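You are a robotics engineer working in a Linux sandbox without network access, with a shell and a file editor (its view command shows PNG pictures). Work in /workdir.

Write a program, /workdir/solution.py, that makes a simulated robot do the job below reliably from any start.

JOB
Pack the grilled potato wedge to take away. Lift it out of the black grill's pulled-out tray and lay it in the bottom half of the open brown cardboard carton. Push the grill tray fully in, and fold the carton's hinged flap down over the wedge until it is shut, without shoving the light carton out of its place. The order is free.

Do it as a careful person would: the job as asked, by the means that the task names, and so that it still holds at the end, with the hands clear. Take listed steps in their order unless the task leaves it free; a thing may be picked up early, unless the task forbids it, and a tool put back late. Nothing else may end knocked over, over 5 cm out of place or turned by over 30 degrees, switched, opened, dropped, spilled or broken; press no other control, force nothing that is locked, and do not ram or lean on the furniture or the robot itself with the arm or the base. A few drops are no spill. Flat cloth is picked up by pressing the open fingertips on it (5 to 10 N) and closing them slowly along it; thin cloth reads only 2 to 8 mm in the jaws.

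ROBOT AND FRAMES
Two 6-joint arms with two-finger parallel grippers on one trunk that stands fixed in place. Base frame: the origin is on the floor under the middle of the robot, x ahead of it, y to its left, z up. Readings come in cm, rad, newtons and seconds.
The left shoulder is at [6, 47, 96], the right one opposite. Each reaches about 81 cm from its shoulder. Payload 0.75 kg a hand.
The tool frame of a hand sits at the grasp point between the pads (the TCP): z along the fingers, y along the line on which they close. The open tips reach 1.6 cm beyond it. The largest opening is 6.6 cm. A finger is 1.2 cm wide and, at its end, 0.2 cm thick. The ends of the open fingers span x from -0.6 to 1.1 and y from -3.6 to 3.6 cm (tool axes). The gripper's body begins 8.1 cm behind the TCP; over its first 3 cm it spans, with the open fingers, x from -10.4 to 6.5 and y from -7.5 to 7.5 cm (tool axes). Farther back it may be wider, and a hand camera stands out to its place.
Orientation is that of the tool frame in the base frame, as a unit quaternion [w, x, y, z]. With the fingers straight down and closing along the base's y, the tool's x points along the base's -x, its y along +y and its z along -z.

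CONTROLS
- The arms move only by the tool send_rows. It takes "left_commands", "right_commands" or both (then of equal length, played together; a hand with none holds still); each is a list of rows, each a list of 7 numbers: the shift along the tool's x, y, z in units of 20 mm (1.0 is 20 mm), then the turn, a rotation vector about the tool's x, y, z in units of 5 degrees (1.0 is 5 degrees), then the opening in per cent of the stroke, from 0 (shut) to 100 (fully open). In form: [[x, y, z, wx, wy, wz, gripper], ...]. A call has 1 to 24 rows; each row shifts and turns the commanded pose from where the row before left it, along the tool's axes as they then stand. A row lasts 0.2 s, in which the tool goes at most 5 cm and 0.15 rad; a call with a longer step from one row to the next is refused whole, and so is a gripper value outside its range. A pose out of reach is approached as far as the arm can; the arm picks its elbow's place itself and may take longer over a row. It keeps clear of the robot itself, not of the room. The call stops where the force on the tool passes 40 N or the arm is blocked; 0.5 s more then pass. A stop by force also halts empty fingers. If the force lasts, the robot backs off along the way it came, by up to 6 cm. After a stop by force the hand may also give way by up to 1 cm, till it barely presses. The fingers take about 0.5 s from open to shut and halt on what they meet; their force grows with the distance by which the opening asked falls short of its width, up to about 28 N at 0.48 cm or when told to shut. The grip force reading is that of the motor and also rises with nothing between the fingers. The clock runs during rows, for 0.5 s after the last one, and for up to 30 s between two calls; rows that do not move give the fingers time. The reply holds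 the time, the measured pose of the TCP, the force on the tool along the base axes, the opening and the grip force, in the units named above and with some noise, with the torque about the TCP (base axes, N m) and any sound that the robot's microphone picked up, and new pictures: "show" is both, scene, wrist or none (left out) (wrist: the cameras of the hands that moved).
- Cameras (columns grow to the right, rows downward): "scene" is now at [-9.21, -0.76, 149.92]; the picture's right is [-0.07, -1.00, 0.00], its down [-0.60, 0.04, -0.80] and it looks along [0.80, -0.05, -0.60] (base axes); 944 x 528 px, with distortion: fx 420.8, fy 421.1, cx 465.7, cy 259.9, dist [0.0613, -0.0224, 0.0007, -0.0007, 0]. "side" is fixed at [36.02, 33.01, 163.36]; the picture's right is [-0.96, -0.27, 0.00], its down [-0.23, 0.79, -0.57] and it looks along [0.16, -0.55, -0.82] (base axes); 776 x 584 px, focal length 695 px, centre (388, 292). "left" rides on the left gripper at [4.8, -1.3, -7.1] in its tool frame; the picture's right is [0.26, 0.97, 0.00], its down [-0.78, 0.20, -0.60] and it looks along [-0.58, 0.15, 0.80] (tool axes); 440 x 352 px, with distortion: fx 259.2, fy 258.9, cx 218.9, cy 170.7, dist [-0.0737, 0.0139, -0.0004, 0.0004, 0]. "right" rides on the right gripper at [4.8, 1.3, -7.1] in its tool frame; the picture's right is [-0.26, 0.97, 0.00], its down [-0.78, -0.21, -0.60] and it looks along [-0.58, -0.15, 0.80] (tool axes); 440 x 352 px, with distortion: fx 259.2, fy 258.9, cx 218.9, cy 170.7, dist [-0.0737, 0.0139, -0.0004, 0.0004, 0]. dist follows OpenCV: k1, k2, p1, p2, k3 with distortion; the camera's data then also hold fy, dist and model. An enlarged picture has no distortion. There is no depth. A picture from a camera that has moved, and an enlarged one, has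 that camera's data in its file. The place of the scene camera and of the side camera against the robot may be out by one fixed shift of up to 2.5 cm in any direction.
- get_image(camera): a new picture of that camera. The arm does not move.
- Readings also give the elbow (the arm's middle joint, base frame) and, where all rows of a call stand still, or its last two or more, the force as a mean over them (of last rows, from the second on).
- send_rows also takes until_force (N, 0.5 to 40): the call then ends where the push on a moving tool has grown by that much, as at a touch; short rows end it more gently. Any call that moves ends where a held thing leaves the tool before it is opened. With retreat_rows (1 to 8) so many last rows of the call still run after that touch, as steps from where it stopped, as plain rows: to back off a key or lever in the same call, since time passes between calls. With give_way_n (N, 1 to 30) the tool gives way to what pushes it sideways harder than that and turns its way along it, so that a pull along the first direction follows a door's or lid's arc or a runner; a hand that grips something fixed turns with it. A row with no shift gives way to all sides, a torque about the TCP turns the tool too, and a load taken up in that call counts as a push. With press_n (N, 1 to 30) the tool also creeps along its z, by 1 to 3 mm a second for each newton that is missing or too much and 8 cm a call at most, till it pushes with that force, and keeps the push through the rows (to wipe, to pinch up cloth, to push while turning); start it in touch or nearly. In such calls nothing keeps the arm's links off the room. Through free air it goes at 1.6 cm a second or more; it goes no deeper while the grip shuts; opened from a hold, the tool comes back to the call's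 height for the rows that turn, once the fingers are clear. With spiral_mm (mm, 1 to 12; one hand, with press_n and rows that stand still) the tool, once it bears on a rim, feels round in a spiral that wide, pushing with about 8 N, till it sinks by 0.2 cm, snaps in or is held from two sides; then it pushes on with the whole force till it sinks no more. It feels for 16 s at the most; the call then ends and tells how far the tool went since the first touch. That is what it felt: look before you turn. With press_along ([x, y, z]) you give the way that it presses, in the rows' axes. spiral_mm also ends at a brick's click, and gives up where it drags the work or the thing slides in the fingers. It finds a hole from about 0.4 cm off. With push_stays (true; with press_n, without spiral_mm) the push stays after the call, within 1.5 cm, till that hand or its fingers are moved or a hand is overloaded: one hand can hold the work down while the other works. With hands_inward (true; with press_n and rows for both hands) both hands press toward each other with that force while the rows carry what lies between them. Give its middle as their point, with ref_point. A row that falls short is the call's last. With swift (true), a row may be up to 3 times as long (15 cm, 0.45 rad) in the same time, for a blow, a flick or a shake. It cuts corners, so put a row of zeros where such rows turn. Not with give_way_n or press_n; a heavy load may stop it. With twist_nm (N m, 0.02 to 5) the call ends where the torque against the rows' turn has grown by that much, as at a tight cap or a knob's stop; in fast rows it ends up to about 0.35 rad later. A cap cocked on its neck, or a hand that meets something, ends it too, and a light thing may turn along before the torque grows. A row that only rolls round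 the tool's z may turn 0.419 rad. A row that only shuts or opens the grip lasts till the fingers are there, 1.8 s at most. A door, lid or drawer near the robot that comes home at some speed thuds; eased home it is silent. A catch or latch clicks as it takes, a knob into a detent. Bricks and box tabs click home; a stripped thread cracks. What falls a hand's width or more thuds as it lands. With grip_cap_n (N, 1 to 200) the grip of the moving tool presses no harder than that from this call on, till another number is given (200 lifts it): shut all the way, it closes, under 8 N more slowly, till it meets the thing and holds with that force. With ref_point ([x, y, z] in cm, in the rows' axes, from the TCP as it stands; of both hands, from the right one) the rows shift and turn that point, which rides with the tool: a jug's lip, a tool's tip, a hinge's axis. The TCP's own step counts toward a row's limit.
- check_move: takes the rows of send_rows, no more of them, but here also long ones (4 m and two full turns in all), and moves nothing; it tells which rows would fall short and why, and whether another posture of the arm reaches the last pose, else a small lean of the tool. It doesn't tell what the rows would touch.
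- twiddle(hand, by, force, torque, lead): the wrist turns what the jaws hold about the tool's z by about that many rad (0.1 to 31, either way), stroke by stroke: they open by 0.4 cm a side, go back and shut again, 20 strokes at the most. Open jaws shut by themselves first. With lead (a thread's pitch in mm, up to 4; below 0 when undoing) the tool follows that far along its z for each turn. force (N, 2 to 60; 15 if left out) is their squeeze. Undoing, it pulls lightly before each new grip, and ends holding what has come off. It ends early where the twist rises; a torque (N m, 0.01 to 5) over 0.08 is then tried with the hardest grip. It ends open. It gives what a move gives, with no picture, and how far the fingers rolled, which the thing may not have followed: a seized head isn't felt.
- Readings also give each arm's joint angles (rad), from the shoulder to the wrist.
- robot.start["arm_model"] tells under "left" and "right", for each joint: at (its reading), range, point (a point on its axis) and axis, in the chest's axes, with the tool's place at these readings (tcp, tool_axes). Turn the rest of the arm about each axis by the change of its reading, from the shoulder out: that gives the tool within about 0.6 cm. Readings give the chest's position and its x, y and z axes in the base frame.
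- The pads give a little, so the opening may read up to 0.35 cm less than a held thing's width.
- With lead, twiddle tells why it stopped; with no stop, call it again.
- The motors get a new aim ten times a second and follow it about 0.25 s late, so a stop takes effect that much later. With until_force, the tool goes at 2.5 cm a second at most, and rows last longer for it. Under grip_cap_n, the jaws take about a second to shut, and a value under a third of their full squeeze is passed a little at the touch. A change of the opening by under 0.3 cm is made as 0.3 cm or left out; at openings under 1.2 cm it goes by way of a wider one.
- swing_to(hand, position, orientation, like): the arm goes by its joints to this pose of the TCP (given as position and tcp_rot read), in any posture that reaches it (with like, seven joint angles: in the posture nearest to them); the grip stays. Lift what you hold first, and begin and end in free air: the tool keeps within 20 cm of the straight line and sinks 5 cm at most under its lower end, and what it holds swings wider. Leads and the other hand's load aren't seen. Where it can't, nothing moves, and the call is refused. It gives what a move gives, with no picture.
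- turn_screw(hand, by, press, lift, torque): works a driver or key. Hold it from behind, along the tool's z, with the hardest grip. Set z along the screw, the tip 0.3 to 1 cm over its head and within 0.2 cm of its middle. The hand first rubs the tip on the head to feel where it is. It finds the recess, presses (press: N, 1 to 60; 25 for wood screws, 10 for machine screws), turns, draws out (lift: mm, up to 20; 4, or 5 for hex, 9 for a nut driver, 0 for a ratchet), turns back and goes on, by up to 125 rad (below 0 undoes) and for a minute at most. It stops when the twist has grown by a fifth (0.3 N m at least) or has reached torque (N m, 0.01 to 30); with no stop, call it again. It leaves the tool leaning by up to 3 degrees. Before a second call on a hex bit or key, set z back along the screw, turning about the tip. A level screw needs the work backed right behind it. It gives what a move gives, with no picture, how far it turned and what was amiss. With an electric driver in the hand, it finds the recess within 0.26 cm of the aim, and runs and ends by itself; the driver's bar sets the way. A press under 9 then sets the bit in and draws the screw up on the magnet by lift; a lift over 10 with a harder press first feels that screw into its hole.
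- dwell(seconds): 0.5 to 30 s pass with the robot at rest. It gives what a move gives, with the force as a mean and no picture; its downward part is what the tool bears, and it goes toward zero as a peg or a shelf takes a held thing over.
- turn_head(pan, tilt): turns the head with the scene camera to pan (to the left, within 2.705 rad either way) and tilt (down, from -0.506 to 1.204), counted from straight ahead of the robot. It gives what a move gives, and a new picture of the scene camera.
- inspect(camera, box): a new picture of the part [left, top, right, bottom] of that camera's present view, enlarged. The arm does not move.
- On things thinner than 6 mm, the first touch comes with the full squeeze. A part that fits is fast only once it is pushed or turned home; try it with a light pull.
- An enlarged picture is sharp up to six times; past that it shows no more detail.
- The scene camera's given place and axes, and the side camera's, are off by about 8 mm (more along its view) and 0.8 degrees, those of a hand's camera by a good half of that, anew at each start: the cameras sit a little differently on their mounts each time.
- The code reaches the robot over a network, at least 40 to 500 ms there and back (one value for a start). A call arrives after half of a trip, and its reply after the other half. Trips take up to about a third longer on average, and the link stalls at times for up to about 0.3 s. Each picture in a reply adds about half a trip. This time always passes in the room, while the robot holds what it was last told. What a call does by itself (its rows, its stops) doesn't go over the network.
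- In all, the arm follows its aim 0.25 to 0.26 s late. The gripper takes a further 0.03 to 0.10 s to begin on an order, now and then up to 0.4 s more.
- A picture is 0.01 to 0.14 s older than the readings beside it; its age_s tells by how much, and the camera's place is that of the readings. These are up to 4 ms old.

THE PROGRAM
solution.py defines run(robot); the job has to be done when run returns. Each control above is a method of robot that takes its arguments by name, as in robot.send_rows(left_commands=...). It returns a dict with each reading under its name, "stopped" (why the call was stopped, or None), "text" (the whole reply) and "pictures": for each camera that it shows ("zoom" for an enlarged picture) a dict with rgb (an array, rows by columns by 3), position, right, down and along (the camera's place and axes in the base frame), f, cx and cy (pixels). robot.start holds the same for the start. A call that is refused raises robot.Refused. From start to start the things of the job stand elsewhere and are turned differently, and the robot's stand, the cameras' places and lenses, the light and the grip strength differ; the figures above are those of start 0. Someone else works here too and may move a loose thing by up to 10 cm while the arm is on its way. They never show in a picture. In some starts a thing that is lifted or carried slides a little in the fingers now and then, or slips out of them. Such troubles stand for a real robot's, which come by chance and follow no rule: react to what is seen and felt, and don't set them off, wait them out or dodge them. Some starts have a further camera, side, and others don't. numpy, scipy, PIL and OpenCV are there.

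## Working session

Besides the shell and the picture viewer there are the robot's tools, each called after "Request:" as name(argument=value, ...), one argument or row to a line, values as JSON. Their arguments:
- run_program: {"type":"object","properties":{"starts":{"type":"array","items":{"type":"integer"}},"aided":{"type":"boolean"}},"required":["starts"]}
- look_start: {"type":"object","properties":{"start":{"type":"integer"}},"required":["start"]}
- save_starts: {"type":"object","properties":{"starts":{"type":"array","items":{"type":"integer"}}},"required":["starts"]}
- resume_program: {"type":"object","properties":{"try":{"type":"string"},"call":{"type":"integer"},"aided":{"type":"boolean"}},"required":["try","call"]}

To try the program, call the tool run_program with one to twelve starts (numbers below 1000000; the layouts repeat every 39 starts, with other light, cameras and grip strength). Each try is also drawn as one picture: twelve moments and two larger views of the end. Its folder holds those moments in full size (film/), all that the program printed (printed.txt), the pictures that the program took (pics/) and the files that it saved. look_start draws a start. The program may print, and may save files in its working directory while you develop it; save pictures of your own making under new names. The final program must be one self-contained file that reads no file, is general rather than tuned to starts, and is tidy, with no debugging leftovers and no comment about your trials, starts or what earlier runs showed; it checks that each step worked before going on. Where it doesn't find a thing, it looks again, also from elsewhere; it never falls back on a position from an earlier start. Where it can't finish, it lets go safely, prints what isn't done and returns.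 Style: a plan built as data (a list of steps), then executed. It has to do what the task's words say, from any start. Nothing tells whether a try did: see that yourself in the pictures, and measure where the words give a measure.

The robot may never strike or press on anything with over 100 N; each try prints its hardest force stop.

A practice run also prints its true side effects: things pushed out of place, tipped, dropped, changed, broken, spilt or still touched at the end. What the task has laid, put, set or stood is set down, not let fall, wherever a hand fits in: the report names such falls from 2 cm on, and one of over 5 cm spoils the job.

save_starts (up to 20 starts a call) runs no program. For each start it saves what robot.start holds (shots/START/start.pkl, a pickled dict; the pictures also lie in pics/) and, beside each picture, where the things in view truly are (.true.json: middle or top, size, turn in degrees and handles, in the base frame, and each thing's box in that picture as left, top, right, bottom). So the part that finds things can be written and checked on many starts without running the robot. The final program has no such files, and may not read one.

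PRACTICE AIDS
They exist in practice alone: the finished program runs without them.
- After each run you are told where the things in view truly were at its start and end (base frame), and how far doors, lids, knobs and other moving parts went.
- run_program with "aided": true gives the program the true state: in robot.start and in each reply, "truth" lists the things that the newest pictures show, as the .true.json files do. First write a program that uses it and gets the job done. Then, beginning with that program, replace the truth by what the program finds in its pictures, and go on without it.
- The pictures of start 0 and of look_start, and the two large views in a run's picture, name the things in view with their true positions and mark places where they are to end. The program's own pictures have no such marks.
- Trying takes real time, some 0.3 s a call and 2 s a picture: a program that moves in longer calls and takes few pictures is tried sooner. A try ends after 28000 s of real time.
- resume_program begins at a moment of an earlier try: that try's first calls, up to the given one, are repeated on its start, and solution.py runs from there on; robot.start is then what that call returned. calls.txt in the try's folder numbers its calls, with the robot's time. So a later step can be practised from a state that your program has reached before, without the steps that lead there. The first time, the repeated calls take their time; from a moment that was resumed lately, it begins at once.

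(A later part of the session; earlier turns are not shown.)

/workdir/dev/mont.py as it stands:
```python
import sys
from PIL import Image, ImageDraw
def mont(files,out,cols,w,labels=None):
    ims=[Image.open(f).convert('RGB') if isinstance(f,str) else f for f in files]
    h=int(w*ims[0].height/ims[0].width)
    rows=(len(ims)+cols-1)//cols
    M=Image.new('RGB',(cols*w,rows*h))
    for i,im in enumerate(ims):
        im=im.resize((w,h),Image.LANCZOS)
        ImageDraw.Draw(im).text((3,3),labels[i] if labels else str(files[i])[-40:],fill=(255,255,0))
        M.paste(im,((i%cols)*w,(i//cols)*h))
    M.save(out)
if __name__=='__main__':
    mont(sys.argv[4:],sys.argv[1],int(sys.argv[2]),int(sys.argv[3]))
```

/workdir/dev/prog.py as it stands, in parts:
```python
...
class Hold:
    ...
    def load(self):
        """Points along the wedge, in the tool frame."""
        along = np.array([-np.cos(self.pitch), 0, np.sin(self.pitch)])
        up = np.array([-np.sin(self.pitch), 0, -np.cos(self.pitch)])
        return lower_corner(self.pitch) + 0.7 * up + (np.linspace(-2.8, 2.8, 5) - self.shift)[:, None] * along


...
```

```bash
cd /workdir && sed -n '/== push_tray/,/== tray_in/p' runs/032_start28/log.txt | cut -c1-200 | head -20; sed -n '/== wedge_in_carton/,/== push_tray/p' runs/032_start28/log.txt | cut -c1-200; grep -n "floor\.\(top\|yaw\)" runs/032_start28/log.txt | cut -c1-200; echo; grep -n -E "floor\.(top|yaw)|^== |plan_folding|calibrate" runs/032_start26/log.txt | cut -c1-220
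```

```text
== push_tray
> plan_push ([ 30.58 -35.31  82.96   0.06   0.15   0.01], [ 48.31 -34.21  82.95   0.06   0.3    0.02]) [0.1s]
  #69 108.0 r n2 [37.41 -9.69 95.18] F [15. 17.  2.] w 0.0 0.1  
  #70 109.5 r n3 [37.42 -9.72 99.53] F [ -2.  -1. -10.] w 0.0 0.1  
  #71 111.6 r n7 [ 33.3  -22.43  99.3 ] F [12. 12.  4.] w 0.0 0.1  
  #72 113.8 r n7 [ 29.68 -35.51  99.08] F [11.  7.  5.] w 0.0 0.0  
  #73 115.8 r n6 [ 29.69 -35.74  89.06] F [ 2. -1.  8.] w 0.0 0.1  
  #74 116.7 r n1 [ 29.87 -35.77  88.85] F [-9. -3.  1.] w 0.0 0.2  
  #75 118.1 r n3 [ 29.95 -35.84  86.85] F [2. 0. 8.] w 0.0 0.0  
  #76 119.4 r n3 [ 29.94 -35.82  84.83] F [2. 2. 8.] w 0.0 0.0  
  #77 120.8 r n3 [ 29.87 -35.92  82.84] F [ 4. -1.  8.] w 0.0 0.0  
  #78 126.2 r n23 [ 47.53 -35.13  82.65] F [-16.  -2.   4.] w 0.0 0.3   wedge.centre=[44.1, -5.9, 81.1] floor.top=[43.9, -5.6, 80.2] floor.yaw=-137.0 x lid.now=109.9  tray.now=3.15
  #79 127.1 r n1 [ 47.58 -35.21  82.59] F [14.  5. -2.] w 0.0 0.1    tray.now=3.08
  #80 128.1 r n1 [ 47.73 -35.23  82.67] F [-16.  -4.   3.] w 0.0 0.0    tray.now=2.96
  #81 129.2 r n1 [ 47.89 -35.21  82.67] F [-17.  -4.   1.] w 0.0 0.1    tray.now=2.78
  #82 130.2 r n1 [ 48.21 -35.17  82.68] F [-16.  -3.   2.] w 0.0 0.0    tray.now=2.48
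  #83 131.2 r n1 [ 48.46 -35.14  82.65] F [-16.  -4.   2.] w 0.0 0.1    tray.now=2.23
  #84 132.1 r n1 [ 48.61 -35.15  82.66] F [-17.  -4.   2.] w 0.0 0.0    tray.now=2.07
  #85 133.1 r n1 [ 48.82 -35.13  82.67] F [-19.  -4.   1.] w 0.0 0.1    tray.now=1.86
  #86 134.0 r n1 [ 48.94 -35.1   82.68] F [-17.  -4.   1.] w 0.0 0.1    tray.now=1.73
== wedge_in_carton
  #64 inspect
> carton_stays True [0.2s]
> plan_view [38.15 -9.   95.23  0.84  0.    0.  ] [0.0s]
  #65 98.1 r n7 [39.41 -9.05 93.1 ] F [19. 22.  2.] w 3.16 0.1  
  #66 100.3 r n7 [37.49 -9.6  95.17] F [15. 19.  2.] w 3.16 0.2  
  #67 101.7 r n2 [37.44 -9.65 95.11] F [16. 19.  2.] w 6.56 0.1  
  #68 102.7 r n1 [37.43 -9.66 95.12] F [14. 18.  2.] w 6.56 0.0  
> floor_mark 0.099 [0.0s]
    wedge_in_carton True carton Carton([41.89 -7.2  80.13], 1.88, 1.93) grill Grill([ 54.28 -33.84  80.03], 0.062, 17.60)
== push_tray
1:  #0 start wedge.centre=[44.8, -33.4, 82.7] floor.top=[41.6, -8.1, 80.2] floor.yaw=-162.0 x lid.now=110.2  tray.now=17.0
104:  #59 89.8 r n2 [41.74 -7.99 82.38] F [-14. -16.   2.] w 3.16 0.1   wedge.centre=[41.7, -8.3, 81.1] floor.top=[41.7, -8.0, 80.2] x lid.now=110.6
131:  #78 126.2 r n23 [ 47.53 -35.13  82.65] F [-16.  -2.   4.] w 0.0 0.3   wedge.centre=[44.1, -5.9, 81.1] floor.top=[43.9, -5.6, 80.2] floor.yaw=-137.0 x lid.now=109.9  tray.now=3.15
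184:  #114 178.7 r n12 [ 48.37 -15.2   96.26] F [21.  8. -1.] w 0.0 0.1   wedge.centre=[44.1, -5.8, 81.1] floor.yaw=-138.0 x lid.now=81.6
193:  #123 191.8 r n1 [39.4  -5.39 89.59] F [ 2. -0.  7.] w 0.0 0.1   floor.top=[43.9, -5.5, 80.2]
196:  #125 193.9 r n2 [39.31 -5.61 90.92] F [-2. -1. -9.] w 0.0 0.2   wedge.centre=[44.0, -5.9, 81.1] floor.top=[43.9, -5.6, 80.2]

1:  #0 start wedge.centre=[38.7, -35.3, 82.7] floor.top=[37.5, 7.0, 80.2] floor.yaw=-82.0 x lid.now=110.2  tray.now=17.0
2:== clear_view
12:== hands_clear
14:== survey
42:> calibrate right [-0.56 -0.54  0.47  1.99 -1.01  2.11] [-1.49  0.04  0.16]
44:== surveyed
46:== make_room
58:== has_room
61:== pick_up_wedge
93:== wedge_held
96:== lay_wedge
110:  #62 74.9 r n1 [37.24  6.84 82.17] F [-0. -0.  7.] w 1.33 5.1   floor.top=[37.5, 7.1, 80.2] x lid.now=110.3
111:  #63 75.6 r n1 [37.23  6.79 82.19] F [-2. -2.  3.] w 1.33 5.0   wedge.centre=[37.1, 7.5, 81.2] floor.yaw=-81.0
119:== wedge_in_carton
146:== push_tray
182:== tray_in
189:== fold_flap
192:> plan_folding right 0.0 24.66 [53.95  5.26 91.27  1.19  0.25  1.05] [32.35  2.17 88.68  1.19  0.25  1.05]
193:> plan_folding right 1.1 19.9 [53.48  5.48 91.33  2.76  0.29  0.8 ] [42.48  3.9  96.69  2.76  0.29  0.8 ]
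194:> plan_folding left 0.0 17.75 [52.38 13.51 91.5  -2.48  0.47 -0.44] [30.75 10.41 88.65 -2.48  0.47 -0.44]
195:> plan_folding left 1.1 14.82 [52.29 13.82 91.33 -2.48  0.5  -0.69] [41.29 12.25 96.69 -2.48  0.5  -0.69]
204:> calibrate left [-1.21 -0.89  0.84  3.06 -2.03 -1.59] [-1.77 -0.27 -0.03]
205:> plan_folding left 1.1 13.54 [52.08 13.83 91.61 -2.47  0.5  -0.68] [41.19 12.24 96.79 -2.47  0.5  -0.68]
212:  #130 179.2 l n9 [49.81 13.47 94.31] F [14. -6. -3.] w 0.0 23.8   wedge.centre=[36.0, 6.7, 81.1] floor.top=[36.4, 6.2, 80.2] floor.yaw=-80.0 x lid.now=96.1
213:  #131 181.6 l n9 [43.35 12.67 96.53] F [14. -6. -4.] w 0.0 23.7   wedge.centre=[36.0, 6.6, 81.1] floor.yaw=-81.0 x lid.now=69.6
221:> plan_folding right 0.0 1.45 [44.54  7.21 97.58  0.68  0.32  0.56] [30.65  4.98 88.88  0.68  0.32  0.56]
222:> plan_folding left 0.0 0.27 [44.15  8.06 97.53 -0.36  0.24 -0.22] [30.81  5.92 88.9  -0.36  0.24 -0.22]
223:> plan_folding left 0.0 0.27 [44.15  8.06 97.53 -0.36  0.24 -0.22] [30.81  5.92 88.9  -0.36  0.24 -0.22]
237:  #148 207.8 l n1 [32.59  6.61 88.92] F [ 1. -2.  8.] w 0.0 23.8   wedge.centre=[36.1, 6.6, 81.1] floor.top=[36.4, 6.1, 80.2]
246:== flap_shut
```

```bash
cd /workdir && for s in 23 25; do echo START $s; grep -E "calibrate|finger_offset" runs/032_start$s/log.txt | cut -c1-200; python3 - $s <<'E'
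import sys,re
L=open(f'/workdir/runs/032_start{sys.argv[1]}/log.txt').read().split('\n')
for i,l in enumerate(L):
    if l.startswith('> feel') and any(x.startswith('> approach') for x in L[max(0,i-22):i]):
        g=[x for x in L[:i] if x.startswith('> plan_grasp') or x.startswith('> plan_catch')][-1]
        s=[x for x in L[:i] if x.startswith('> seen_again')][-1]
        print(re.sub(r'\[\d\.\ds\]','',g[7:]),s[18:-7],l[2:12])
        for x in L[i+1:i+3]:print('     ',re.sub(r'the held thing left.*\]','LOST',x)[:150])
E
done
```

```text
START 23
> finger_offset ([-0.6   0.24  0.97], 0.92) [0.1s]
> finger_offset ([0.05 0.14 0.74], 0.80) [0.1s]
> calibrate right [-1.75  0.14 -0.21  3.42  1.16  3.33] [-0.01 -1.14  0.39]
grasp (Move([ 44.08 -35.42  84.16  -0.47   0.23   0.12], [-0.13  0.07  0.99], 0.038, 0.37), Hold(0.150, 0.21, 0.000))  ([ 43.75 -35.5   82.16], 2.64, 6.44) feel -0.24
        #43 55.0 r n6 [ 44.23 -34.33  84.09] F [-3. -2.  1.] w 1.37 4.4   wedge.centre=[44.2, -34.0, 82.7]  tray.now=16.9
        #44 57.4 r n10 [ 44.08 -33.96  85.36] F [ 0. -0. -0.] w 0.0 25.9 stopped in row 7 (right hand): LOST  tray.now=16.85
grasp (Move([ 44.12 -34.9   84.22  -0.41   0.24   0.18], [-0.14  0.06  0.99], 0.000, 0.69), Hold(0.150, 0.26, 0.000))  ([ 43.65 -34.92  82.16], 2.70, 6.26) feel 0.002
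        #72 88.3 r n6 [ 44.2  -33.97  84.12] F [-3. -1. -0.] w 1.29 3.6   wedge.centre=[44.2, -33.6, 82.8]
        #73 90.7 r n10 [ 44.22 -33.86  85.41] F [ 1. -0.  0.] w 0.0 2.1 stopped in row 7 (right hand): LOST  tray.now=16.79
grasp (Move([ 44.27 -34.48  84.2   -0.36   0.34   0.06], [-0.28  0.1   0.96], 0.000, 0.49), Hold(0.30, 0.180, 0.000))  ([ 43.81 -34.62  82.16], 2.75, 6.40) feel -0.00
        #101 120.7 r n6 [ 44.1  -33.    84.27] F [-6. -2. -0.] w 1.37 6.2   wedge.centre=[44.4, -33.3, 82.7]
        #102 123.5 r n10 [ 43.55 -32.8   86.34] F [-0. -1. -9.] w 0.89 0.1   wedge.centre=[43.9, -32.9, 82.7]
grasp (Move([ 44.03 -33.95  84.18  -0.32   0.21   0.17], [-0.14  0.05  0.99], 0.000, 0.42), Hold(0.150, 0.23, 0.000))  ([ 43.44 -34.06  82.16], 2.80, 6.32) feel 0.003
        #133 156.2 r n6 [ 44.12 -32.83  84.12] F [-5. -3. -1.] w 1.33 4.2   wedge.centre=[44.0, -32.5, 82.8]
        #134 158.5 r n10 [ 44.09 -32.73  85.31] F [ 0. -1.  1.] w 0.0 2.8 stopped in row 7 (right hand): LOST  tray.now=16.72
grasp (Move([ 44.33 -33.62  84.26  -0.28   0.23   0.25], [-0.14  0.04  0.99], 0.009, 0.59), Hold(0.150, 0.30, 0.000))  ([ 43.83 -33.71  82.16], 2.85, 6.24) feel 0.000
        #162 189.9 r n6 [ 44.34 -32.74  84.06] F [3. 1. 3.] w 1.26 3.5   wedge.centre=[44.3, -32.2, 82.8]
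        #163 192.2 r n10 [ 44.27 -32.69  85.19] F [ 1. -1. -1.] w 0.0 1.0 stopped in row 7 (right hand): LOST
grasp (Move([ 44.32 -33.    84.15  -0.23   0.32   0.07], [-0.29  0.07  0.96], 0.000, 0.39), Hold(0.30, 0.140, 0.000))  ([ 43.77 -33.24  82.16], 2.88, 6.43) feel 0.003
        #192 223.9 r n6 [ 44.29 -31.74  84.2 ] F [1. 0. 3.] w 1.41 3.7   wedge.centre=[44.4, -32.0, 82.7]  tray.now=16.58
        #193 226.3 r n10 [ 43.99 -31.71  85.43] F [ 1. -0.  1.] w 0.0 0.1 stopped in row 7 (right hand): LOST
grasp (Move([ 44.37 -32.98  84.16  -0.23   0.19   0.17], [-0.15  0.03  0.99], 0.120, 0.47), Hold(0.150, 0.21, 0.000))  ([ 43.73 -33.14  82.16], 2.90, 6.29) feel 0.023
        #221 255.8 r n6 [ 44.32 -31.8   83.99] F [6. 1. 2.] w 1.33 4.6   wedge.centre=[44.3, -31.6, 82.7]  tray.now=16.46
        #222 259.0 r n10 [ 44.01 -31.69  86.22] F [-0. -0.  1.] w 0.04 0.0 stopped in row 10 (right hand): LOST
grasp (Move([ 43.96 -32.05  84.22  -0.17   0.19   0.23], [-0.15  0.03  0.99], 0.000, 0.64), Hold(0.150, 0.26, 0.000))  ([ 43.33 -32.21  82.16], 2.95, 6.33) feel -0.01
        #250 290.6 r n6 [ 44.04 -31.14  84.02] F [1. 0. 1.] w 1.29 3.7   wedge.centre=[43.9, -30.7, 82.7]
        #251 292.7 r n10 [ 44.12 -31.03  85.18] F [1. 0. 1.] w 0.0 5.0 stopped in row 6 (right hand): LOST  tray.now=16.32
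grasp (Move([ 44.24 -31.61  84.13  -0.16   0.18   0.15], [-0.15  0.02  0.99], 0.067, 0.31), Hold(0.150, 0.180, 0.000))  ([ 43.51 -31.84  82.16], 2.96, 6.30) feel -0.01
        #281 325.3 r n6 [ 44.3  -30.6   84.05] F [ 0. -0.  0.] w 1.41 3.6   wedge.centre=[44.1, -30.5, 82.7]  tray.now=16.25
        #282 327.5 r n10 [ 44.21 -30.51  85.26] F [-0.  0.  2.] w 0.0 24.3 stopped in row 6 (right hand): LOST  tray.now=16.24
grasp (Move([ 44.36 -31.12  84.18  -0.17   0.19   0.2 ], [-0.15  0.03  0.99], 0.121, 0.57), Hold(0.150, 0.23, 0.000))  ([ 43.71 -31.29  82.16], 2.95, 6.30) feel 0.017
        #313 360.9 r n6 [ 44.18 -29.88  84.04] F [-2. -1.  1.] w 1.29 5.6   wedge.centre=[44.2, -29.6, 82.7]
        #314 363.7 r n10 [ 44.   -29.84  85.87] F [ 0. -1. -1.] w 0.0 11.1 stopped in row 9 (right hand): LOST
grasp (Move([ 44.15 -30.35  84.26  -0.11   0.18   0.28], [-0.15  0.02  0.99], 0.000, 0.57), Hold(0.150, 0.30, 0.000))  ([ 43.51 -30.5   82.16], 3.01, 6.28) feel -0.01
        #341 393.8 r n6 [ 44.25 -29.51  84.07] F [ 2. -0.  1.] w 1.26 2.5   wedge.centre=[44.0, -29.0, 82.7]
        #342 395.9 r n10 [ 44.12 -29.44  85.29] F [ 0. -1.  0.] w 0.0 6.9 stopped in row 7 (right hand): LOST  tray.now=16.24
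grasp (Move([ 43.93 -29.9   84.15  -0.1    0.31   0.11], [-0.29  0.03  0.96], 0.000, 0.36), Hold(0.30, 0.140, 0.000))  ([ 43.34 -30.23  82.16], 3.02, 6.37) feel 0.030
        #370 426.0 r n6 [ 43.63 -28.44  84.16] F [1. 0. 1.] w 1.44 3.8   wedge.centre=[44.0, -28.8, 82.7]
        #371 428.5 r n10 [ 43.07 -28.6   85.49] F [ 1. -1.  1.] w 0.0 25.8 stopped in row 7 (right hand): LOST  tray.now=16.2
grasp (Move([ 43.88 -29.56  84.16  -0.09   0.17   0.2 ], [-0.15  0.01  0.99], 0.000, 0.28), Hold(0.150, 0.21, 0.000))  ([ 43.24 -29.8   82.16], 3.04, 6.26) feel 0.006
        #401 459.8 r n6 [ 43.78 -28.67  83.98] F [1. 0. 1.] w 1.33 5.3   wedge.centre=[43.6, -28.4, 82.7]  tray.now=16.21
        #402 462.5 r n10 [ 43.58 -28.49  86.14] F [ 1. -0. -9.] w 0.81 0.1   wedge.centre=[43.3, -28.1, 82.7]
grasp (Move([ 43.27 -29.06  84.1   -0.06   0.01   0.26], [0. 0. 1.], 0.000, 0.57), Hold(0.000, 0.26, 0.000))  ([ 43.01 -29.28  82.16], 3.08, 6.29) feel 0.037
        #431 493.7 r n6 [ 43.28 -28.18  83.77] F [-1. -0.  2.] w 1.33 3.0   wedge.centre=[43.3, -27.7, 82.8]
        #432 496.3 r n10 [ 43.44 -28.08  85.96] F [ 4.  1. -8.] w 1.29 2.7   wedge.centre=[43.4, -27.6, 84.9]
START 25
> finger_offset ([ 0.38 -0.44 -0.26], 0.97) [0.1s]
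> finger_offset ([ 0.78  0.37 -0.26], 0.95) [0.1s]
> calibrate right [ 0.25  0.07 -0.03 -1.51  0.43  1.27] [-0.25 -0.83 -0.33]
> calibrate left [ 0.21 -0.08  0.16 -1.67 -0.52  1.92] [-0.41 -0.61 -0.32]
grasp (Move([ 43.19 -23.72  83.55   0.56   0.27   0.42], [-0.37 -0.23  0.9 ], 0.23, 2.36), Hold(0.45, 0.21, -0.70))  ([ 43.86 -24.07  81.45], -2.58, 6.99) feel -0.28
        #43 54.9 r n6 [ 43.9  -23.72  84.37] F [ 2.  2. -0.] w 1.27 4.0   wedge.centre=[44.1, -22.4, 82.7]
        #44 57.4 r n10 [ 43.26 -24.15  85.34] F [-1. -0. -1.] w 0.0 0.4 stopped in row 6 (right hand): LOST  tray.now=16.94
grasp (Move([ 42.94 -23.56  83.61   0.49   0.27   0.44], [-0.38 -0.21  0.9 ], 0.035, 3.23), Hold(0.45, 0.26, -0.70))  ([ 43.28 -23.94  81.45], -2.47, 6.84) feel 0.003
        #71 86.5 r n6 [ 43.45 -23.76  84.47] F [4. 2. 0.] w 1.07 11.8   wedge.centre=[43.8, -22.2, 82.7]
        #72 88.6 r n10 [ 42.86 -24.02  85.26] F [-0. -1. -2.] w 0.0 0.0 stopped in row 6 (right hand): LOST  tray.now=16.81
catch (Move([ 44.02 -22.91  83.28   0.26   0.42   0.11], [-0.41 -0.11  0.9 ], 0.000, 1.44), Hold(0.44, 0.000, 0.000))  ([ 42.93 -23.01  81.45], -2.58, 6.75) feel 0.023
        #99 116.4 r n6 [ 43.52 -22.37  83.93] F [3. 2. 1.] w 1.62 3.4   wedge.centre=[44.1, -22.0, 82.8]
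      > plan_slide [-5.  0.  0.] [0.0s]
grasp (Move([ 38.9  -22.46  83.49   0.41   0.2    0.29], [-0.27 -0.12  0.96], 0.000, 1.17), Hold(0.30, 0.180, 0.000))  ([ 38.53 -23.21  81.45], -2.73, 6.49) feel 0.001
        #128 149.2 r n6 [ 39.27 -22.12  84.21] F [5. 3. 2.] w 1.34 5.6   wedge.centre=[39.1, -21.5, 82.7]
        #129 152.0 r n10 [ 38.57 -22.33  85.76] F [4. 4. 2.] w 0.0 0.0 stopped in row 9 (right hand): LOST
grasp (Move([ 38.19 -22.02  83.54   0.44   0.17   0.34], [-0.27 -0.13  0.96], 0.000, 0.73), Hold(0.30, 0.23, 0.000))  ([ 37.81 -22.79  81.45], -2.69, 6.47) feel -0.00
        #159 184.2 r n6 [ 38.61 -22.08  84.28] F [-8. -3. -0.] w 1.31 4.1   wedge.centre=[38.4, -21.3, 82.7]
        #160 186.6 r n10 [ 38.05 -22.24  85.38] F [5. 3. 2.] w 0.0 0.1 stopped in row 7 (right hand): LOST  tray.now=16.68
grasp (Move([ 38.71 -22.5   83.62   0.55   0.1    0.41], [-0.25 -0.15  0.96], 0.000, 0.82), Hold(0.30, 0.30, 0.000))  ([ 37.47 -22.93  81.45], -2.67, 6.42) feel 0.047
        #188 215.6 r n6 [ 38.79 -22.18  84.37] F [ 0. -1. -0.] w 1.26 3.8   wedge.centre=[38.2, -21.3, 82.8]  tray.now=16.47
        #189 217.8 r n10 [ 38.29 -22.46  85.4 ] F [4. 3. 3.] w 0.04 0.0 stopped in row 7 (right hand): LOST
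grasp (Move([ 38.48 -22.28  83.44   0.64   0.16   0.29], [-0.24 -0.18  0.96], 0.000, 1.56), Hold(0.30, 0.140, 0.000))  ([ 37.34 -22.8   81.45], -2.57, 6.48) feel -0.04
        #218 248.1 r n6 [ 38.3  -21.72  84.15] F [0. 1. 0.] w 1.42 6.0   wedge.centre=[38.0, -21.3, 82.8]  tray.now=16.46
        #219 250.6 r n10 [ 37.85 -21.99  85.51] F [2. 1. 1.] w 0.0 25.6 stopped in row 8 (right hand): LOST  tray.now=16.43
grasp (Move([ 37.23 -21.76  83.52   0.64   0.12   0.35], [-0.24 -0.18  0.96], 0.000, 0.95), Hold(0.30, 0.21, 0.000))  ([ 36.92 -22.72  81.45], -2.48, 6.41) feel 0.013
        #248 280.8 r n6 [ 37.76 -21.7   84.26] F [-3. -1.  0.] w 1.33 5.0   wedge.centre=[37.5, -21.0, 82.7]
        #249 283.3 r n10 [ 37.23 -22.15  85.54] F [3. 1. 2.] w 0.0 0.1 stopped in row 8 (right hand): LOST
grasp (Move([ 36.82 -21.78  83.58   0.67   0.08   0.39], [-0.23 -0.18  0.96], 0.000, 0.90), Hold(0.30, 0.26, 0.000))  ([ 36.46 -22.73  81.45], -2.45, 6.37) feel -0.00
        #279 315.5 r n6 [ 37.63 -22.16  84.34] F [-3.  1. -0.] w 1.27 2.3   wedge.centre=[37.2, -21.3, 82.8]
        #280 317.9 r n10 [ 37.18 -22.59  85.5 ] F [ 1. -0. -2.] w 0.0 5.9 stopped in row 8 (right hand): LOST  tray.now=16.2
grasp (Move([ 37.25 -22.43  83.52   0.77   0.2    0.44], [-0.31 -0.3   0.9 ], 0.000, 1.12), Hold(0.45, 0.180, 0.000))  ([ 36.34 -23.05  81.45], -2.44, 6.60) feel -0.01
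        #309 349.0 r n6 [ 37.04 -22.16  84.35] F [0. 0. 1.] w 1.29 3.7   wedge.centre=[36.8, -21.1, 82.7]
        #310 351.4 r n10 [ 36.41 -22.67  85.49] F [-6. -2. -1.] w 0.0 1.5 stopped in row 7 (right hand): LOST  tray.now=16.11
grasp (Move([ 36.3  -21.56  83.54   0.74   0.07   0.37], [-0.22 -0.2   0.96], 0.000, 0.81), Hold(0.30, 0.23, 0.000))  ([ 36.02 -22.63  81.45], -2.37, 6.44) feel 0.024
        #338 381.1 r n6 [ 37.29 -21.65  84.31] F [2. 2. 2.] w 1.29 5.7   wedge.centre=[36.7, -21.1, 82.8]
        #339 383.7 r n10 [ 36.78 -22.19  86.12] F [10.  8. -7.] w 1.29 6.0   wedge.centre=[36.2, -21.7, 84.6]
```

```bash
cd /workdir && ls -t dev | tr '\n' ' '; echo; ls runs | tr '\n' ' '; ls; python3 - <<'E'
import json
d=json.load(open('/workdir/shots/0/pics/000_scene.true.json')) if 0 else None
import glob
f=sorted(glob.glob('/workdir/shots/0/**/*.true.json',recursive=True));print(f)
for t in json.load(open(f[-1])) if isinstance(json.load(open(f[-1])),list) else json.load(open(f[-1])).values():
    if 'wedge' in str(t):print(t)
E
```

```text
__pycache__ prog.py x1.py final_v30.py cfg.json x2.py t_refl.py m1.png t_tan.py picof.py t_near.py ed.py loss2.py spy.py t_green.py t_tint.py t_search.py t_junk.py t_floor.py prog_old.py t_joint2.py t_joint.py t_sight.py after.py t_slide.py t_f2.py t_fold.py t_plan.py world.py x4.py loss.py x3.py w.py build.py t_vis.py t_finger.py m2.png t_grill0.py t_lag.py kin.py hand_err.pkl t_hand.py fit0.py t_shape.py t_feat.py lib0.py util.py m4.png m3.png mont.py summ.py 
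002_start0 003_start5 004_start12 004_start13 004_start5 005_start5 006_start0 006_start1 006_start2 006_start3 006_start4 006_start5 006_start6 006_start7 006_start8 006_start9 007_start0 007_start5 008_start5 009_start13 009_start2 009_start3 009_start5 010_start2 010_start3 010_start5 011_start2 011_start3 011_start5 012_start13 012_start3 012_start5 012_start8 013_start13 013_start3 013_start5 014_start13 014_start5 015_start5 016_start13 016_start2 016_start3 016_start5 017_start13 017_start3 017_start5 018_start10 018_start13 018_start3 018_start5 019_start10 019_start13 019_start3 019_start5 020_start0 020_start1 020_start12 020_start6 020_start9 021_start2 021_start3 021_start4 021_start5 021_start7 021_start8 022_start7 023_start10 023_start11 023_start13 023_start14 023_start15 023_start7 024_start16 024_start17 024_start18 024_start19 024_start43 024_start48 025_start1 025_start18 025_start3 025_start5 026_start18 026_start3 026_start6 027_start18 028_start14 028_start18 028_start2 028_start8 029_start10 029_start14 029_start16 029_start6 030_start55 031_start20 031_start21 031_start22 031_start23 031_start24 031_start25 031_start26 031_start27 031_start28 032_start23 032_start25 032_start26 032_start28 dev
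pics
runs
shots
solution.py
src
src_v20
src_v24
src_v28
start0
['/workdir/shots/0/pics/000_left.true.json', '/workdir/shots/0/pics/000_right.true.json', '/workdir/shots/0/pics/000_scene.true.json', '/workdir/shots/0/pics/000_side.true.json']
[{'name': 'potato wedge', 'centre': [56.2, -23.2, 82.7], 'size': [6.8, 1.7, 1.5], 'yaw': 135.0, 'tilt': 0, 'foot_top_z': [82.0, 83.5], 'box': [344, 257, 370, 292]}, {'name': 'burger box', 'top': [49.1, 3.9, 80.2], 'size': [10.8, 10.8], 'yaw': -72.0}, {'name': 'grill tray', 'centre': [50.2, -35.2, 82.2], 'handles': [[40.1, -36.2, 83.2]], 'moves': 'slides', 'axis': [-1.0, -0.07, 0.0], 'now': 17.0, 'shut_open': [0.0, 19.0], 'box': [331, 128, 501, 325]}, {'name': 'burger box lid', 'centre': [59.8, 7.5, 89.0], 'handles': [[60.1, 7.6, 96.6]], 'moves': 'turns', 'axis': [-0.32, 0.95, 0.0], 'pivot': [55.4, 6.0, 83.6], 'now': 110.2, 'shut_open': [0.0, 165.0], 'box': [209, 360, 294, 504]}, {'name': 'burger box', 'centre': [49.1, 3.9, 81.8], 'size': [13.0, 13.0, 3.6], 'yaw': -72.0, 'tilt': 0, 'foot_top_z': [80.0, 83.6], 'box': [293, 401, 404, 508]}, {'name': 'white cheese piece', 'centre': [48.0, 20.0, 81.5], 'size': [4.5, 4.0, 3.0], 'yaw': -90.0, 'tilt': 0, 'foot_top_z': [80.0, 83.0], 'box': [297, 567, 337, 584]}]
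```

```bash
cd /workdir && cat dev/x3.py; echo ------; cat dev/x4.py; echo ------; cat dev/loss2.py; cat dev/w.py; for r in runs/00[3-5]* runs/00[7-9]* runs/01[0-9]*; do echo "## $r"; head -c 900 $r/printed.txt | cut -c1-150; done 2>/dev/null | head -150
```

```text
import sys,random,json;sys.path.insert(0,'/workdir/dev')
from spy import *
from prog import *
def quiet(f,*a):
    try:f(*a);return True
    except Setback as e:return False
def W():
    t=TRUTH['potato wedge'];return f"{t['centre']} t{t.get('tilt')}"
def one(*a):return poses_at(a[0],*[np.array([v],float) for v in a[1:]],TIP)
def run(robot):
    job=prog.Job(Spy(robot));arm=job.arms[0]
    cfg=json.load(open('/workdir/dev/cfg.json'))
    try:
        prog.clear_view(job);prog.survey(job)
        for mode,d in cfg['trials']:
            w=job.wedge_in(arm.look()) or job.find_wedge()
            opts=[]
            for fl in(0,np.pi):
                pose=arm.unwound(one(w.foot+Z*0.22,w.yaw+fl,0,-np.cos(fl)*0.17))
                opts.append((arm.strain(pose)[0]+12*arm.crowding(pose,2.7,job.obstacles())[0]**2+0.3*abs(arm.angles(pose)[0,5]),fl,pose[0]))
            cost,fl,pose=min(opts)
            if cost>10:print('noroom');return
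            g=prog.approach_wedge(job,arm,w,Move(pose,Z,2.7,0,0))
            if g is None:log('no');continue
            above=shifted(g.pose,1.0*Z);arm.glide(above);arm.feel(above,-Z,0.2,2.5)
            quiet(arm.grip,0,4);w0=arm.width;floor=arm.tip[2]-0.22;res=f'{mode} {d} pinch {w0}'
            try:
                for k in(0.15,0.3):arm.follow(shifted(arm.pose,0.15*Z)[None],learn=False)
                arm.glide(shifted(arm.pose,1.8*Z))
                G=job.grill;side=1 if np.sin(arm.pose[3])>-0.3 else -1;yaw=G.yaw+side*np.pi/2
                spot=G.at(-11,17.8-d,0);spot[2]=floor+0.15
                P=arm.unwound(one(spot,yaw,side*0.25,-np.cos(fl)*0.17))[0]
                arm.follow(between(arm.pose,shifted(P,2.3*Z),2.5));arm.settle(shifted(P,2.3*Z),0.2);res+=f' over {W()} {arm.width}'
                arm.glide(shifted(P,1.3*Z));arm.look()
                if mode=='a':r=arm.feel(shifted(P,1.3*Z),-Z,0.9,2)
                else:
                    arm.follow(shifted(P,1.05*Z)[None]);arm.follow(shifted(P,0.85*Z)[None]);arm.grip(2.4);res+=f' open {W()}';arm.look()
                    r=arm.feel(shifted(P,0.85*Z),-Z,0.3,2);quiet(arm.grip,0,4)
                arm.look();res+=f' r{r:.2f} deep {arm.width} {W()}'
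                arm.glide(shifted(P,2.3*Z));P=shifted(P,2.3*Z-7*Y);arm.glide(P);ws=[arm.width];res+=' depth %.2f'%(arm.read_place[2]-TRUTH['potato wedge']['centre'][2])
                for k in range(8):
                    for e in(-1.5*X,2*Y,-2*Y,0*X):
                        arm.follow(between(arm.pose,shifted(P,e),2))
                        if arm.width!=ws[-1]:ws.append(arm.width)
                res+=f' held {ws}'
                arm.feel(shifted(P,-1.2*Z),-Z,0.3,2)
            except Setback as e:res+=' LOST'
            print(res)
            arm.grip(4.0);arm.glide(shifted(arm.pose,9*Z))
    except Exception:log(traceback.format_exc());print('failed',traceback.format_exc()[-300:])
------
import sys,random,json;sys.path.insert(0,'/workdir/dev')
from spy import *
from prog import *
def quiet(f,*a):
    try:f(*a);return True
    except Setback as e:return False
def one(*a):return poses_at(a[0],*[np.array([v],float) for v in a[1:]],TIP)
ONCE=[None]
def send(self,rows,show="none"):
    kw={} if ONCE[0]==self.grip_cap else dict(grip_cap_n=self.grip_cap)
    ONCE[0]=self.grip_cap
    reply=self.robot.send_rows(**{f"{self.side}_commands":rows},show=show,**kw)
    self.note(reply);self.force=reply[f'{self.side}_grip_force']
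    if reply["stopped"]:
        self.reset_aim();raise Setback(reply['stopped'])
    return reply
def run(robot):
    job=prog.Job(Spy(robot));arm=job.arms[0]
    try:
        prog.clear_view(job);prog.survey(job)
        prog.Arm.send=send
        home=job.grill.at(-11,0,0)
        for mode,cap in (('rest',4),('circ',4),('jerk',10),('rest',4),('jerk',16),('jerk',200),('jerk',200)):
            w=job.wedge_in(arm.look()) or job.find_wedge()
            opts=[]
            for fl in(0,np.pi):
                pose=arm.unwound(one(w.foot+Z*0.22,w.yaw+fl,0,-np.cos(fl)*0.17))
                opts.append((arm.strain(pose)[0]+12*arm.crowding(pose,2.7,job.obstacles())[0]**2+0.3*abs(arm.angles(pose)[0,5]),fl,pose[0]))
            cost,fl,pose=min(opts)
            if cost>10:print('noroom');return
            g=prog.approach_wedge(job,arm,w,Move(pose,Z,2.7,0,0))
            if g is None:log('no');continue
            above=shifted(g.pose,1.0*Z);arm.glide(above);arm.feel(above,-Z,0.2,2.5)
            quiet(arm.grip,0,cap);arm.rest(2);w0=arm.width;res=f'{mode} {cap} pinch {w0} {arm.force}'
            if mode=='C':
                quiet(arm.grip,2.2,200);quiet(arm.grip,w0-0.07,200);arm.rest(2);res+=f' pos {arm.width} {arm.force}'
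            floor=arm.pose;to=(home-w.foot)*[1,1,0];to*=min(1,3/length(to));n=0;fs=[]
            try:
                for k in(0.15,0.3):arm.follow(shifted(arm.pose,0.15*Z)[None],learn=False)
                arm.glide(shifted(floor,2.3*Z));P=shifted(floor,2.3*Z+to)
                arm.glide(P);n=0.5
                for k in range(6):
                    if mode=='rest':arm.rest(24);n+=5
                    elif mode=='circ':arm.follow(shifted(P,1.2*(heading(np.arange(1,25)*np.pi/12)-X)),learn=False);n+=5
                    else:
                        for e in(-1.5*X,2*Y,-2*Y,1*X,0*X):arm.follow(between(arm.pose,shifted(P,e),2));n+=1
                    if TRUTH['potato wedge']['centre'][2]<83.2:raise Setback('x')
                res+=f' held {arm.width}'
                arm.glide(shifted(floor,0.2*Z+to))
            except Setback as e:res+=f' LOST after {n} w {arm.width}'
            print(res)
            arm.grip(4.0);arm.glide(shifted(floor,9*Z+to))
    except Exception:log(traceback.format_exc());print('failed',traceback.format_exc()[-300:])
------
import sys,re,glob
import numpy as np
np.set_printoptions(precision=2,suppress=True)
for run in sys.argv[1:]:
    L=open(run+'/log.txt').read().split('\n')
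    idx=[i for i,l in enumerate(L) if l.startswith('== pick_up_wedge')]
    for i in idx:
        j=i+1
        while j<len(L) and not L[j].startswith(('PRINT','== wedge_in_carton','INJECT_')):j+=1
        seg=L[i:j+1]
        f=[k for k,l in enumerate(seg) if l.startswith('> feel')]
        if not f:continue
        g=[l for l in seg if l.startswith('> plan_grasp')][0]
        hold=re.search(r'Hold\((.*?)\)',g)[1]
        rows=[l for l in seg[f[0]+1:] if l.startswith('  #') and ' w ' in l]
        ws=[re.search(r' w (\S+) (\S+)',l).groups() for l in rows[:7]]
        end=seg[-1] if seg[-1].startswith('PRINT') else 'ok'
        m=re.search(r'row (\d+)',end)
        print(run[5:].ljust(12),hold.ljust(20),seg[f[0]][7:13],' '.join(f'{a}/{b}' for a,b in ws),'|',end[6:14] if end!='ok' else 'ok',m and m[1] or '', 'inj' if 'injected' in end else '')
import re,sys,glob,collections
R=collections.defaultdict(list)
for d in sorted(sum([glob.glob(f'/workdir/runs/{a}_start*') for a in sys.argv[1:]],[])):
    on=False;ws=[]
    for l in open(d+'/log.txt'):
        if l.startswith('RES'):
            f=l.split()
            lost=ws and ws[-1]<0.2
            R[' '.join(f[1:-1])].append(d.split('start')[1]+f':{ws[0]*100:.0f}'+(f'L{len(ws)-1}' if lost else f'>{ws[-1]*100:.0f}' if abs(ws[0]-ws[-1])>0.035 else ''));ws=[]
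        m=re.search(r'#\d+ (\S+) r n(\d+) \[(.*?)\] F .*? w (\S+) (\S+)',l)
        if not m:continue
        t,n,p,w,g=m.groups();w=float(w)
        if n=='6' and w<2.5 and not on:on=True;ws=[]
        if on:
            if w>2.5:on=False
            else:ws.append(w);on=w>0.2
for k,v in R.items():print(k,f'lost {sum("L" in x for x in v)}/{len(v)} |',*v)
## runs/003_start5
above right 2.0 at [ 43.5  -38.81  97.24] err [0.2  0.29 0.54] [ 0.23 -0.23 -0.23] F [2.5, 1.6, 6.4] w 6.6 0.1 None 
above right 3.2 at [ 43.65 -38.81  89.11] err [0.35 0.29 0.41] [ 0.34 -0.46 -0.23] F [3.7, 0.8, 6.7] w 4.6 0.1 None 
down3 right 4.4 at [ 43.54 -38.89  86.21] err [0.24 0.21 0.51] [ 0.34 -0.46 -0.11] F [3.5, 1.8, 5.9] w 4.6 0.0 None 
down2 right 5.2 at [ 43.47 -38.89  85.15] err [0.17 0.21 0.45] [ 0.34 -0.46 -0.11] F [3.5, 0.8, 6.3] w 4.6 0.0 None 
down1.5 right 6.0 at [ 43.52 -38.87  84.64] err [0.22 0.23 0.44] [ 0.34 -0.57 -0.11] F [3.0, 2.0, 6.7] w 4.6 0.0 None 
down1.0 right 6.8 at [ 43.56 -38.89  84.13] err [0.26 0.21 0.43] [ 0.34 -0.46 -0.11] F [3.0, 0.9, 5.6] w 4.6 0.0 None 
down0.6 right 7.6 at [ 43.55 -38.88  83.79] err [0.25 0.22 0.49] [ 0.34 -0.57 -0.11] F [3.3, 2.5, 5.7] w 4.6 0.1 None 
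down0.2 right 8.4 at [ 43.63 -38.92  83.68] err [0.33 0.18 0.78] [ 0.46 -0.
## runs/004_start12
 left 3.3 at [ 25.31  39.94 114.97] err [ 0.31 -0.06 -0.03] [-0.92  0.23  0.  ] F [10.0, -4.6, 8.6] w 6.6 0.0 None 
shape 0 100 right 6.8 at [ 34.41 -22.68 117.07] err [-1.59 -8.68 -4.93] [ -1.44 -12.62   6.22] F [-17.0, -12.3, -18.2] w 6.6 0.0 None ['right hand out
settle right 7.7 at [ 34.44 -22.65 117.1 ] err [-1.56 -8.65 -4.9 ] [ -1.33 -12.64   6.19] F [-16.0, -11.2, -16.3] w 6.6 0.1 None 
shape 0 0 right 9.5 at [ 34.45 -22.64 117.12] err [-1.55 -8.64 -4.88] [ -1.41 -12.63   6.33] F [-9.4, -8.0, -9.0] w 0.0 18.1 None 
settle right 10.5 at [ 34.45 -22.63 117.12] err [-1.55 -8.63 -4.88] [ -1.41 -12.63   6.33] F [-9.4, -6.7, -7.9] w 0.0 17.9 None 
shape -90 0 right 14.4 at [ 34.53 -22.58 117.09] err [-1.47 -8.58 -4.91] [ -1.17 -12.76   6.57] F [8.1, 5.7, 
## runs/004_start13
 left 1.9 at [ 25.37  39.96 114.86] err [ 0.37 -0.04 -0.14] [ 0.   -0.23 -0.11] F [10.9, -3.1, 8.7] w 6.59 0.1 None 
shape 0 100 right 5.6 at [ 35.5  -24.02 116.86] err [ -0.5  -10.02  -5.14] [ -0.88 -13.14   5.38] F [-19.1, -10.9, -24.1] w 6.59 0.0 None ['right hand
settle right 6.6 at [ 35.51 -23.99 116.88] err [-0.49 -9.99 -5.12] [ -0.8  -13.15   5.24] F [-18.3, -10.1, -23.1] w 6.59 0.0 None 
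shape 0 0 right 8.5 at [ 35.52 -23.97 116.89] err [-0.48 -9.97 -5.11] [ -0.77 -13.16   5.35] F [-10.8, -5.6, -12.9] w 0.0 25.8 None 
settle right 9.5 at [ 35.53 -23.97 116.88] err [-0.47 -9.97 -5.12] [ -0.77 -13.16   5.35] F [-8.8, -4.6, -12.7] w 0.0 25.2 None 
shape -90 0 right 13.6 at [ 35.58 -24.03 116.85] err [ -0.42 -10.03  -5.15] [ -0.53 -13.07   5.6 ] F 
## runs/004_start5
 left 1.8 at [ 25.43  39.92 114.93] err [ 0.43 -0.08 -0.07] [ 0.11 -0.23 -0.11] F [9.4, -3.4, 8.1] w 6.6 0.0 None 
shape 0 100 right 4.6 at [ 34.63 -24.16 117.56] err [ -1.37 -10.16  -4.44] [ -1.97 -14.42   6.89] F [-16.0, -10.8, -16.0] w 6.6 0.2 None ['right hand 
settle right 5.4 at [ 34.62 -24.11 117.58] err [ -1.38 -10.11  -4.42] [ -1.93 -14.31   7.  ] F [-14.0, -10.3, -15.5] w 6.6 0.1 None 
shape 0 0 right 6.8 at [ 34.62 -24.03 117.65] err [ -1.38 -10.03  -4.35] [ -1.9  -14.08   7.  ] F [-8.2, -6.2, -7.0] w 0.0 25.5 None 
settle right 7.5 at [ 34.62 -24.03 117.65] err [ -1.38 -10.03  -4.35] [ -1.9  -14.08   7.  ] F [-9.1, -6.1, -7.8] w 0.0 25.7 None 
shape -90 0 right 11.1 at [ 34.61 -24.08 117.61] err [ -1.39 -10.08  -4.39] [ -1.59 -13.7    7.41] 
## runs/005_start5
 right 5.2 at [ 35.89 -10.17 124.85] err [-0.11 -0.17 -0.15] [-0.56 -0.11 -0.62] F [-12.9, -8.2, -13.0] w 6.6 0.2 None 
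shape 20 100 right 7.1 at [ 35.97   3.99 129.67] err [-0.03 -0.01 -0.33] [-0.5  -0.37  0.15] F [-6.4, -7.4, -2.0] w 6.6 0.1 None 
settle right 7.9 at [ 35.93   4.03 129.77] err [-0.07  0.03 -0.23] [-0.23 -0.08  0.04] F [-4.6, -7.0, -1.7] w 6.6 0.1 None 
shape 20 0 right 9.2 at [ 36.02   4.09 129.64] err [ 0.02  0.09 -0.36] [-0.47 -0.19 -0.03] F [-9.6, -11.9, -8.0] w 0.0 25.7 None 
settle right 10.0 at [ 36.02   4.09 129.65] err [ 0.02  0.09 -0.35] [-0.47 -0.19 -0.03] F [-11.0, -11.1, -8.3] w 0.0 25.9 None 
shape 110 0 right 13.6 at [ 35.97   4.12 129.68] err [-0.03  0.12 -0.32] [-0.43 -0.29 -0.09] F [-7.3, -7.5, -4.9] w 0.0 25.7 None 
settle right 14.4 at [ 35.97   4.13 129.68] err [-0.03  0.13 -0.32] [-0.41 -0.21 -0.01] F [-4.3, -5.4, -2.4] w 0.0 26.3 None 
shape 110 1
## runs/007_start0
failed                              ~~~~~~~~^^
  File "/workdir/dev/prog.py", line 784, in view
    self.note(reply)
    ~~~~~~~~~^^^^^^^
  File "/workdir/dev/prog.py", line 620, in note
    w, x, y, z = reply[f"{self.side}_tcp_rot"]
                 ~~~~~^^^^^^^^^^^^^^^^^^^^^^^^
KeyError: 'right_tcp_rot'

## runs/007_start5
failed                              ~~~~~~~~^^
  File "/workdir/dev/prog.py", line 784, in view
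    self.note(reply)
    ~~~~~~~~~^^^^^^^
  File "/workdir/dev/prog.py", line 620, in note
    w, x, y, z = reply[f"{self.side}_tcp_rot"]
                 ~~~~~^^^^^^^^^^^^^^^^^^^^^^^^
KeyError: 'right_tcp_rot'

## runs/008_start5
failed ~~~~~~~^^^^^^^^^^^^^^^^^^^^^^^^
  File "/workdir/dev/prog.py", line 723, in send
    raise Setback(f"the {self.side} arm was stopped: {reply['stopped']}")
prog.Setback: the right arm was stopped: stopped in row 7 (right hand): the held thing left the tool; the commanded pose is now the measured one

## runs/009_start13
failed ~~~~~~~^^^^^^^^^^^^^^^^^^^^^^^^
  File "/workdir/dev/prog.py", line 723, in send
    raise Setback(f"the {self.side} arm was stopped: {reply['stopped']}")
prog.Setback: the right arm was stopped: stopped in row 2 (right hand): the held thing left the tool; the commanded pose is now the measured one

## runs/009_start2
failed ~~~~~~~^^^^^^^^^^^^^^^^^^^^^^^^
  File "/workdir/dev/prog.py", line 723, in send
    raise Setback(f"the {self.side} arm was stopped: {reply['stopped']}")
prog.Setback: the right arm was stopped: stopped in row 2 (right hand): the held thing left the tool; the commanded pose is now the measured one

## runs/009_start3
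failed ~~~~~~~^^^^^^^^^^^^^^^^^^^^^^^^
  File "/workdir/dev/prog.py", line 723, in send
    raise Setback(f"the {self.side} arm was stopped: {reply['stopped']}")
prog.Setback: the right arm was stopped: stopped in row 2 (right hand): the held thing left the tool; the commanded pose is now the measured one

## runs/009_start5
failed ~~~~~~~^^^^^^^^^^^^^^^^^^^^^^^^
  File "/workdir/dev/prog.py", line 723, in send
    raise Setback(f"the {self.side} arm was stopped: {reply['stopped']}")
prog.Setback: the right arm was stopped: stopped in row 2 (right hand): the held thing left the tool; the commanded pose is now the measured one

## runs/010_start2
0.2 5 r1.18 o0.22 0.09/1.3 1.14/1.3 LOST None yaw -63 -62.0
0.0 5 r1.16 o0.24 0.09/1.59 1.21/1.43 LOST None yaw -62 -62.0
0.35 5 r0.40 o0.20 0.14/0.0 3.50/0.0 3.64/0.0 3.54/0.0 3.62/0.0 0 yaw -61 -62.0
-0.2 5 r0.84 o0.36 0.11/1.19 LOST None yaw -61 -60.0
0.1 5 r1.24 o0.16 0.07/1.43 1.11/1.38 1.14/1.38 1.16/1.38 1.15/1.38 3 yaw -61 -60.0
0.2 3 r1.17 o0.23 0.14/1.32 1.16/1.32 1.14/1.32 1.15/1.32 LOST None yaw -59 -59.0
0.2 8 r1.19 o0.21 0.09/1.35 1.03/1.35 1.10/1.35 1.12/1.35 1.13/1.32 3 yaw -60 -61.0
## runs/010_start3
0.2 5 r0.30 o0.10 0.10/1.22 1.59/1.22 1.57/1.22 1.58/1.22 1.63/1.22 1 yaw 27 21.0
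0.0 5 r0.52 o0.28 0.09/1.44 1.21/1.39 1.27/1.37 1.22/1.37 1.23/1.37 7 yaw 26 21.0
0.35 5 r0.23 o0.17 0.11/1.1 LOST None yaw 25 18.0
-0.2 5 r0.70 o0.30 0.17/1.2 LOST None yaw 23 17.0
0.1 5 r0.46 o0.14 0.09/1.42 1.23/1.42 1.30/1.42 1.31/1.42 1.22/1.42 2 yaw 21 15.0
0.2 3 r0.37 o0.23 0.06/1.32 1.42/1.32 1.45/1.32 1.51/1.32 1.54/1.32 1 yaw 20 13.0
0.2 8 r0.21 o0.19 0.08/1.2 1.63/1.2 1.66/1.2 1.65/1.2 LOST None yaw 18 -1.0
## runs/010_start5
0.2 5 r0.53 o0.27 0.08/1.12 1.48/1.12 1.56/1.12 1.48/1.12 1.54/1.12 0 yaw -1 -1.0
0.0 5 r0.76 o0.24 0.16/1.41 1.17/1.39 1.20/1.39 1.13/1.39 1.16/1.39 3 yaw -2 -2.0
0.35 5 r0.41 o0.19 0.28/0.88 LOST None yaw -3 -2.0
-0.2 5 r0.69 o0.11 1.01/0.0 3.94/0.0 4.06/0.0 4.01/0.0 4.07/0.0 0 yaw -3 -4.0
0.1 5 r0.70 o0.30 0.12/1.32 1.28/1.32 1.26/1.32 1.25/1.32 1.24/1.32 1 yaw -4 -4.0
0.2 3 r0.48 o0.32 1.00/0.0 3.95/0.0 3.96/0.0 4.05/0.0 4.10/0.0 0 yaw -5 -6.0
0.2 8 r0.59 o0.21 0.06/1.17 1.54/1.17 LOST None yaw -6 -6.0
## runs/011_start2
0.17 5 0.1 0.03/1.43 1.03/1.43 1.08/1.38 1
0.17 5 0.25 -0.01/1.43 0.97/1.43 0.93/1.43 1
0.17 5 0 0.08/1.38 1.03/1.38 1.09/1.38 0
0.1 5 0.1 -0.01/1.51 0.98/1.51 1.02/1.49 1
0.25 5 0.1 0.04/1.27 1.19/1.27 1.09/1.24 4
0.17 3 0.1 0.01/1.46 1.04/1.46 0.98/1.46 1
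0.17 7 0.1 -0.03/1.46 1.04/1.43 LOST None
0 5 0.1 0.04/1.62 1.09/1.51 LOST None
## runs/011_start3
0.17 5 0.1 0.02/1.39 1.35/1.37 1.37/1.37 1
0.17 5 0.25 0.02/1.39 1.31/1.39 LOST None
0.17 5 0 0.02/1.37 1.37/1.37 LOST None
0.1 5 0.1 0.00/1.49 1.20/1.46 LOST None
0.25 5 0.1 0.00/1.32 1.53/1.3 1.61/1.2 7
0.17 3 0.1 0.00/1.42 1.35/1.42 1.28/1.42 0
0.17 7 0.1 -0.01/1.39 1.38/1.39 LOST None
0 5 0.1 0.01/1.61 1.09/1.51 1.00/1.51 5
## runs/011_start5
0.17 5 0.1 -0.01/1.41 1.12/1.41 1.26/1.32 1
0.17 5 0.25 -0.03/1.41 1.06/1.41 1.15/1.41 1
0.17 5 0 -0.04/1.41 1.16/1.41 1.20/1.39 0
0.1 5 0.1 0.00/1.45 1.06/1.45 1.11/1.45 0
0.25 5 0.1 -0.03/1.32 2.83/0.75 LOST None
0.17 3 0.1 -0.02/1.43 1.14/1.43 1.20/1.43 0
0.17 7 0.1 -0.02/1.39 1.11/1.39 1.14/1.39 1
0 5 0.1 -0.01/1.63 LOST None
## runs/012_start13
## runs/012_start3
## runs/012_start5
## runs/012_start8
failed .py", line 725, in send
    raise Setback(f"the {self.side} arm was stopped: {reply['stopped']}")
prog.Setback: the right arm was stopped: stopped in row 1 (right hand): the force on the tool passed its limit at 41 N (the readings are from after th

## runs/013_start13
## runs/013_start3
```

```bash
cd /workdir && ls runs/032_start23/pics/*_right.png | xargs -n1 basename | head -14 | tr '\n' ' '; P=runs/032_start23/pics; python3 dev/mont.py dev/m1.png 4 440 $(ls $P/*_right.png | sed -n 5,12p)
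```

```text
000_right.png 003_right.png 018_right.png 020_right.png 028_right.png 034_right.png 037_right.png 055_right.png 062_right.png 068_right.png 071_right.png 090_right.png 097_right.png 103_right.png xargs: basename: terminated by signal 13
```

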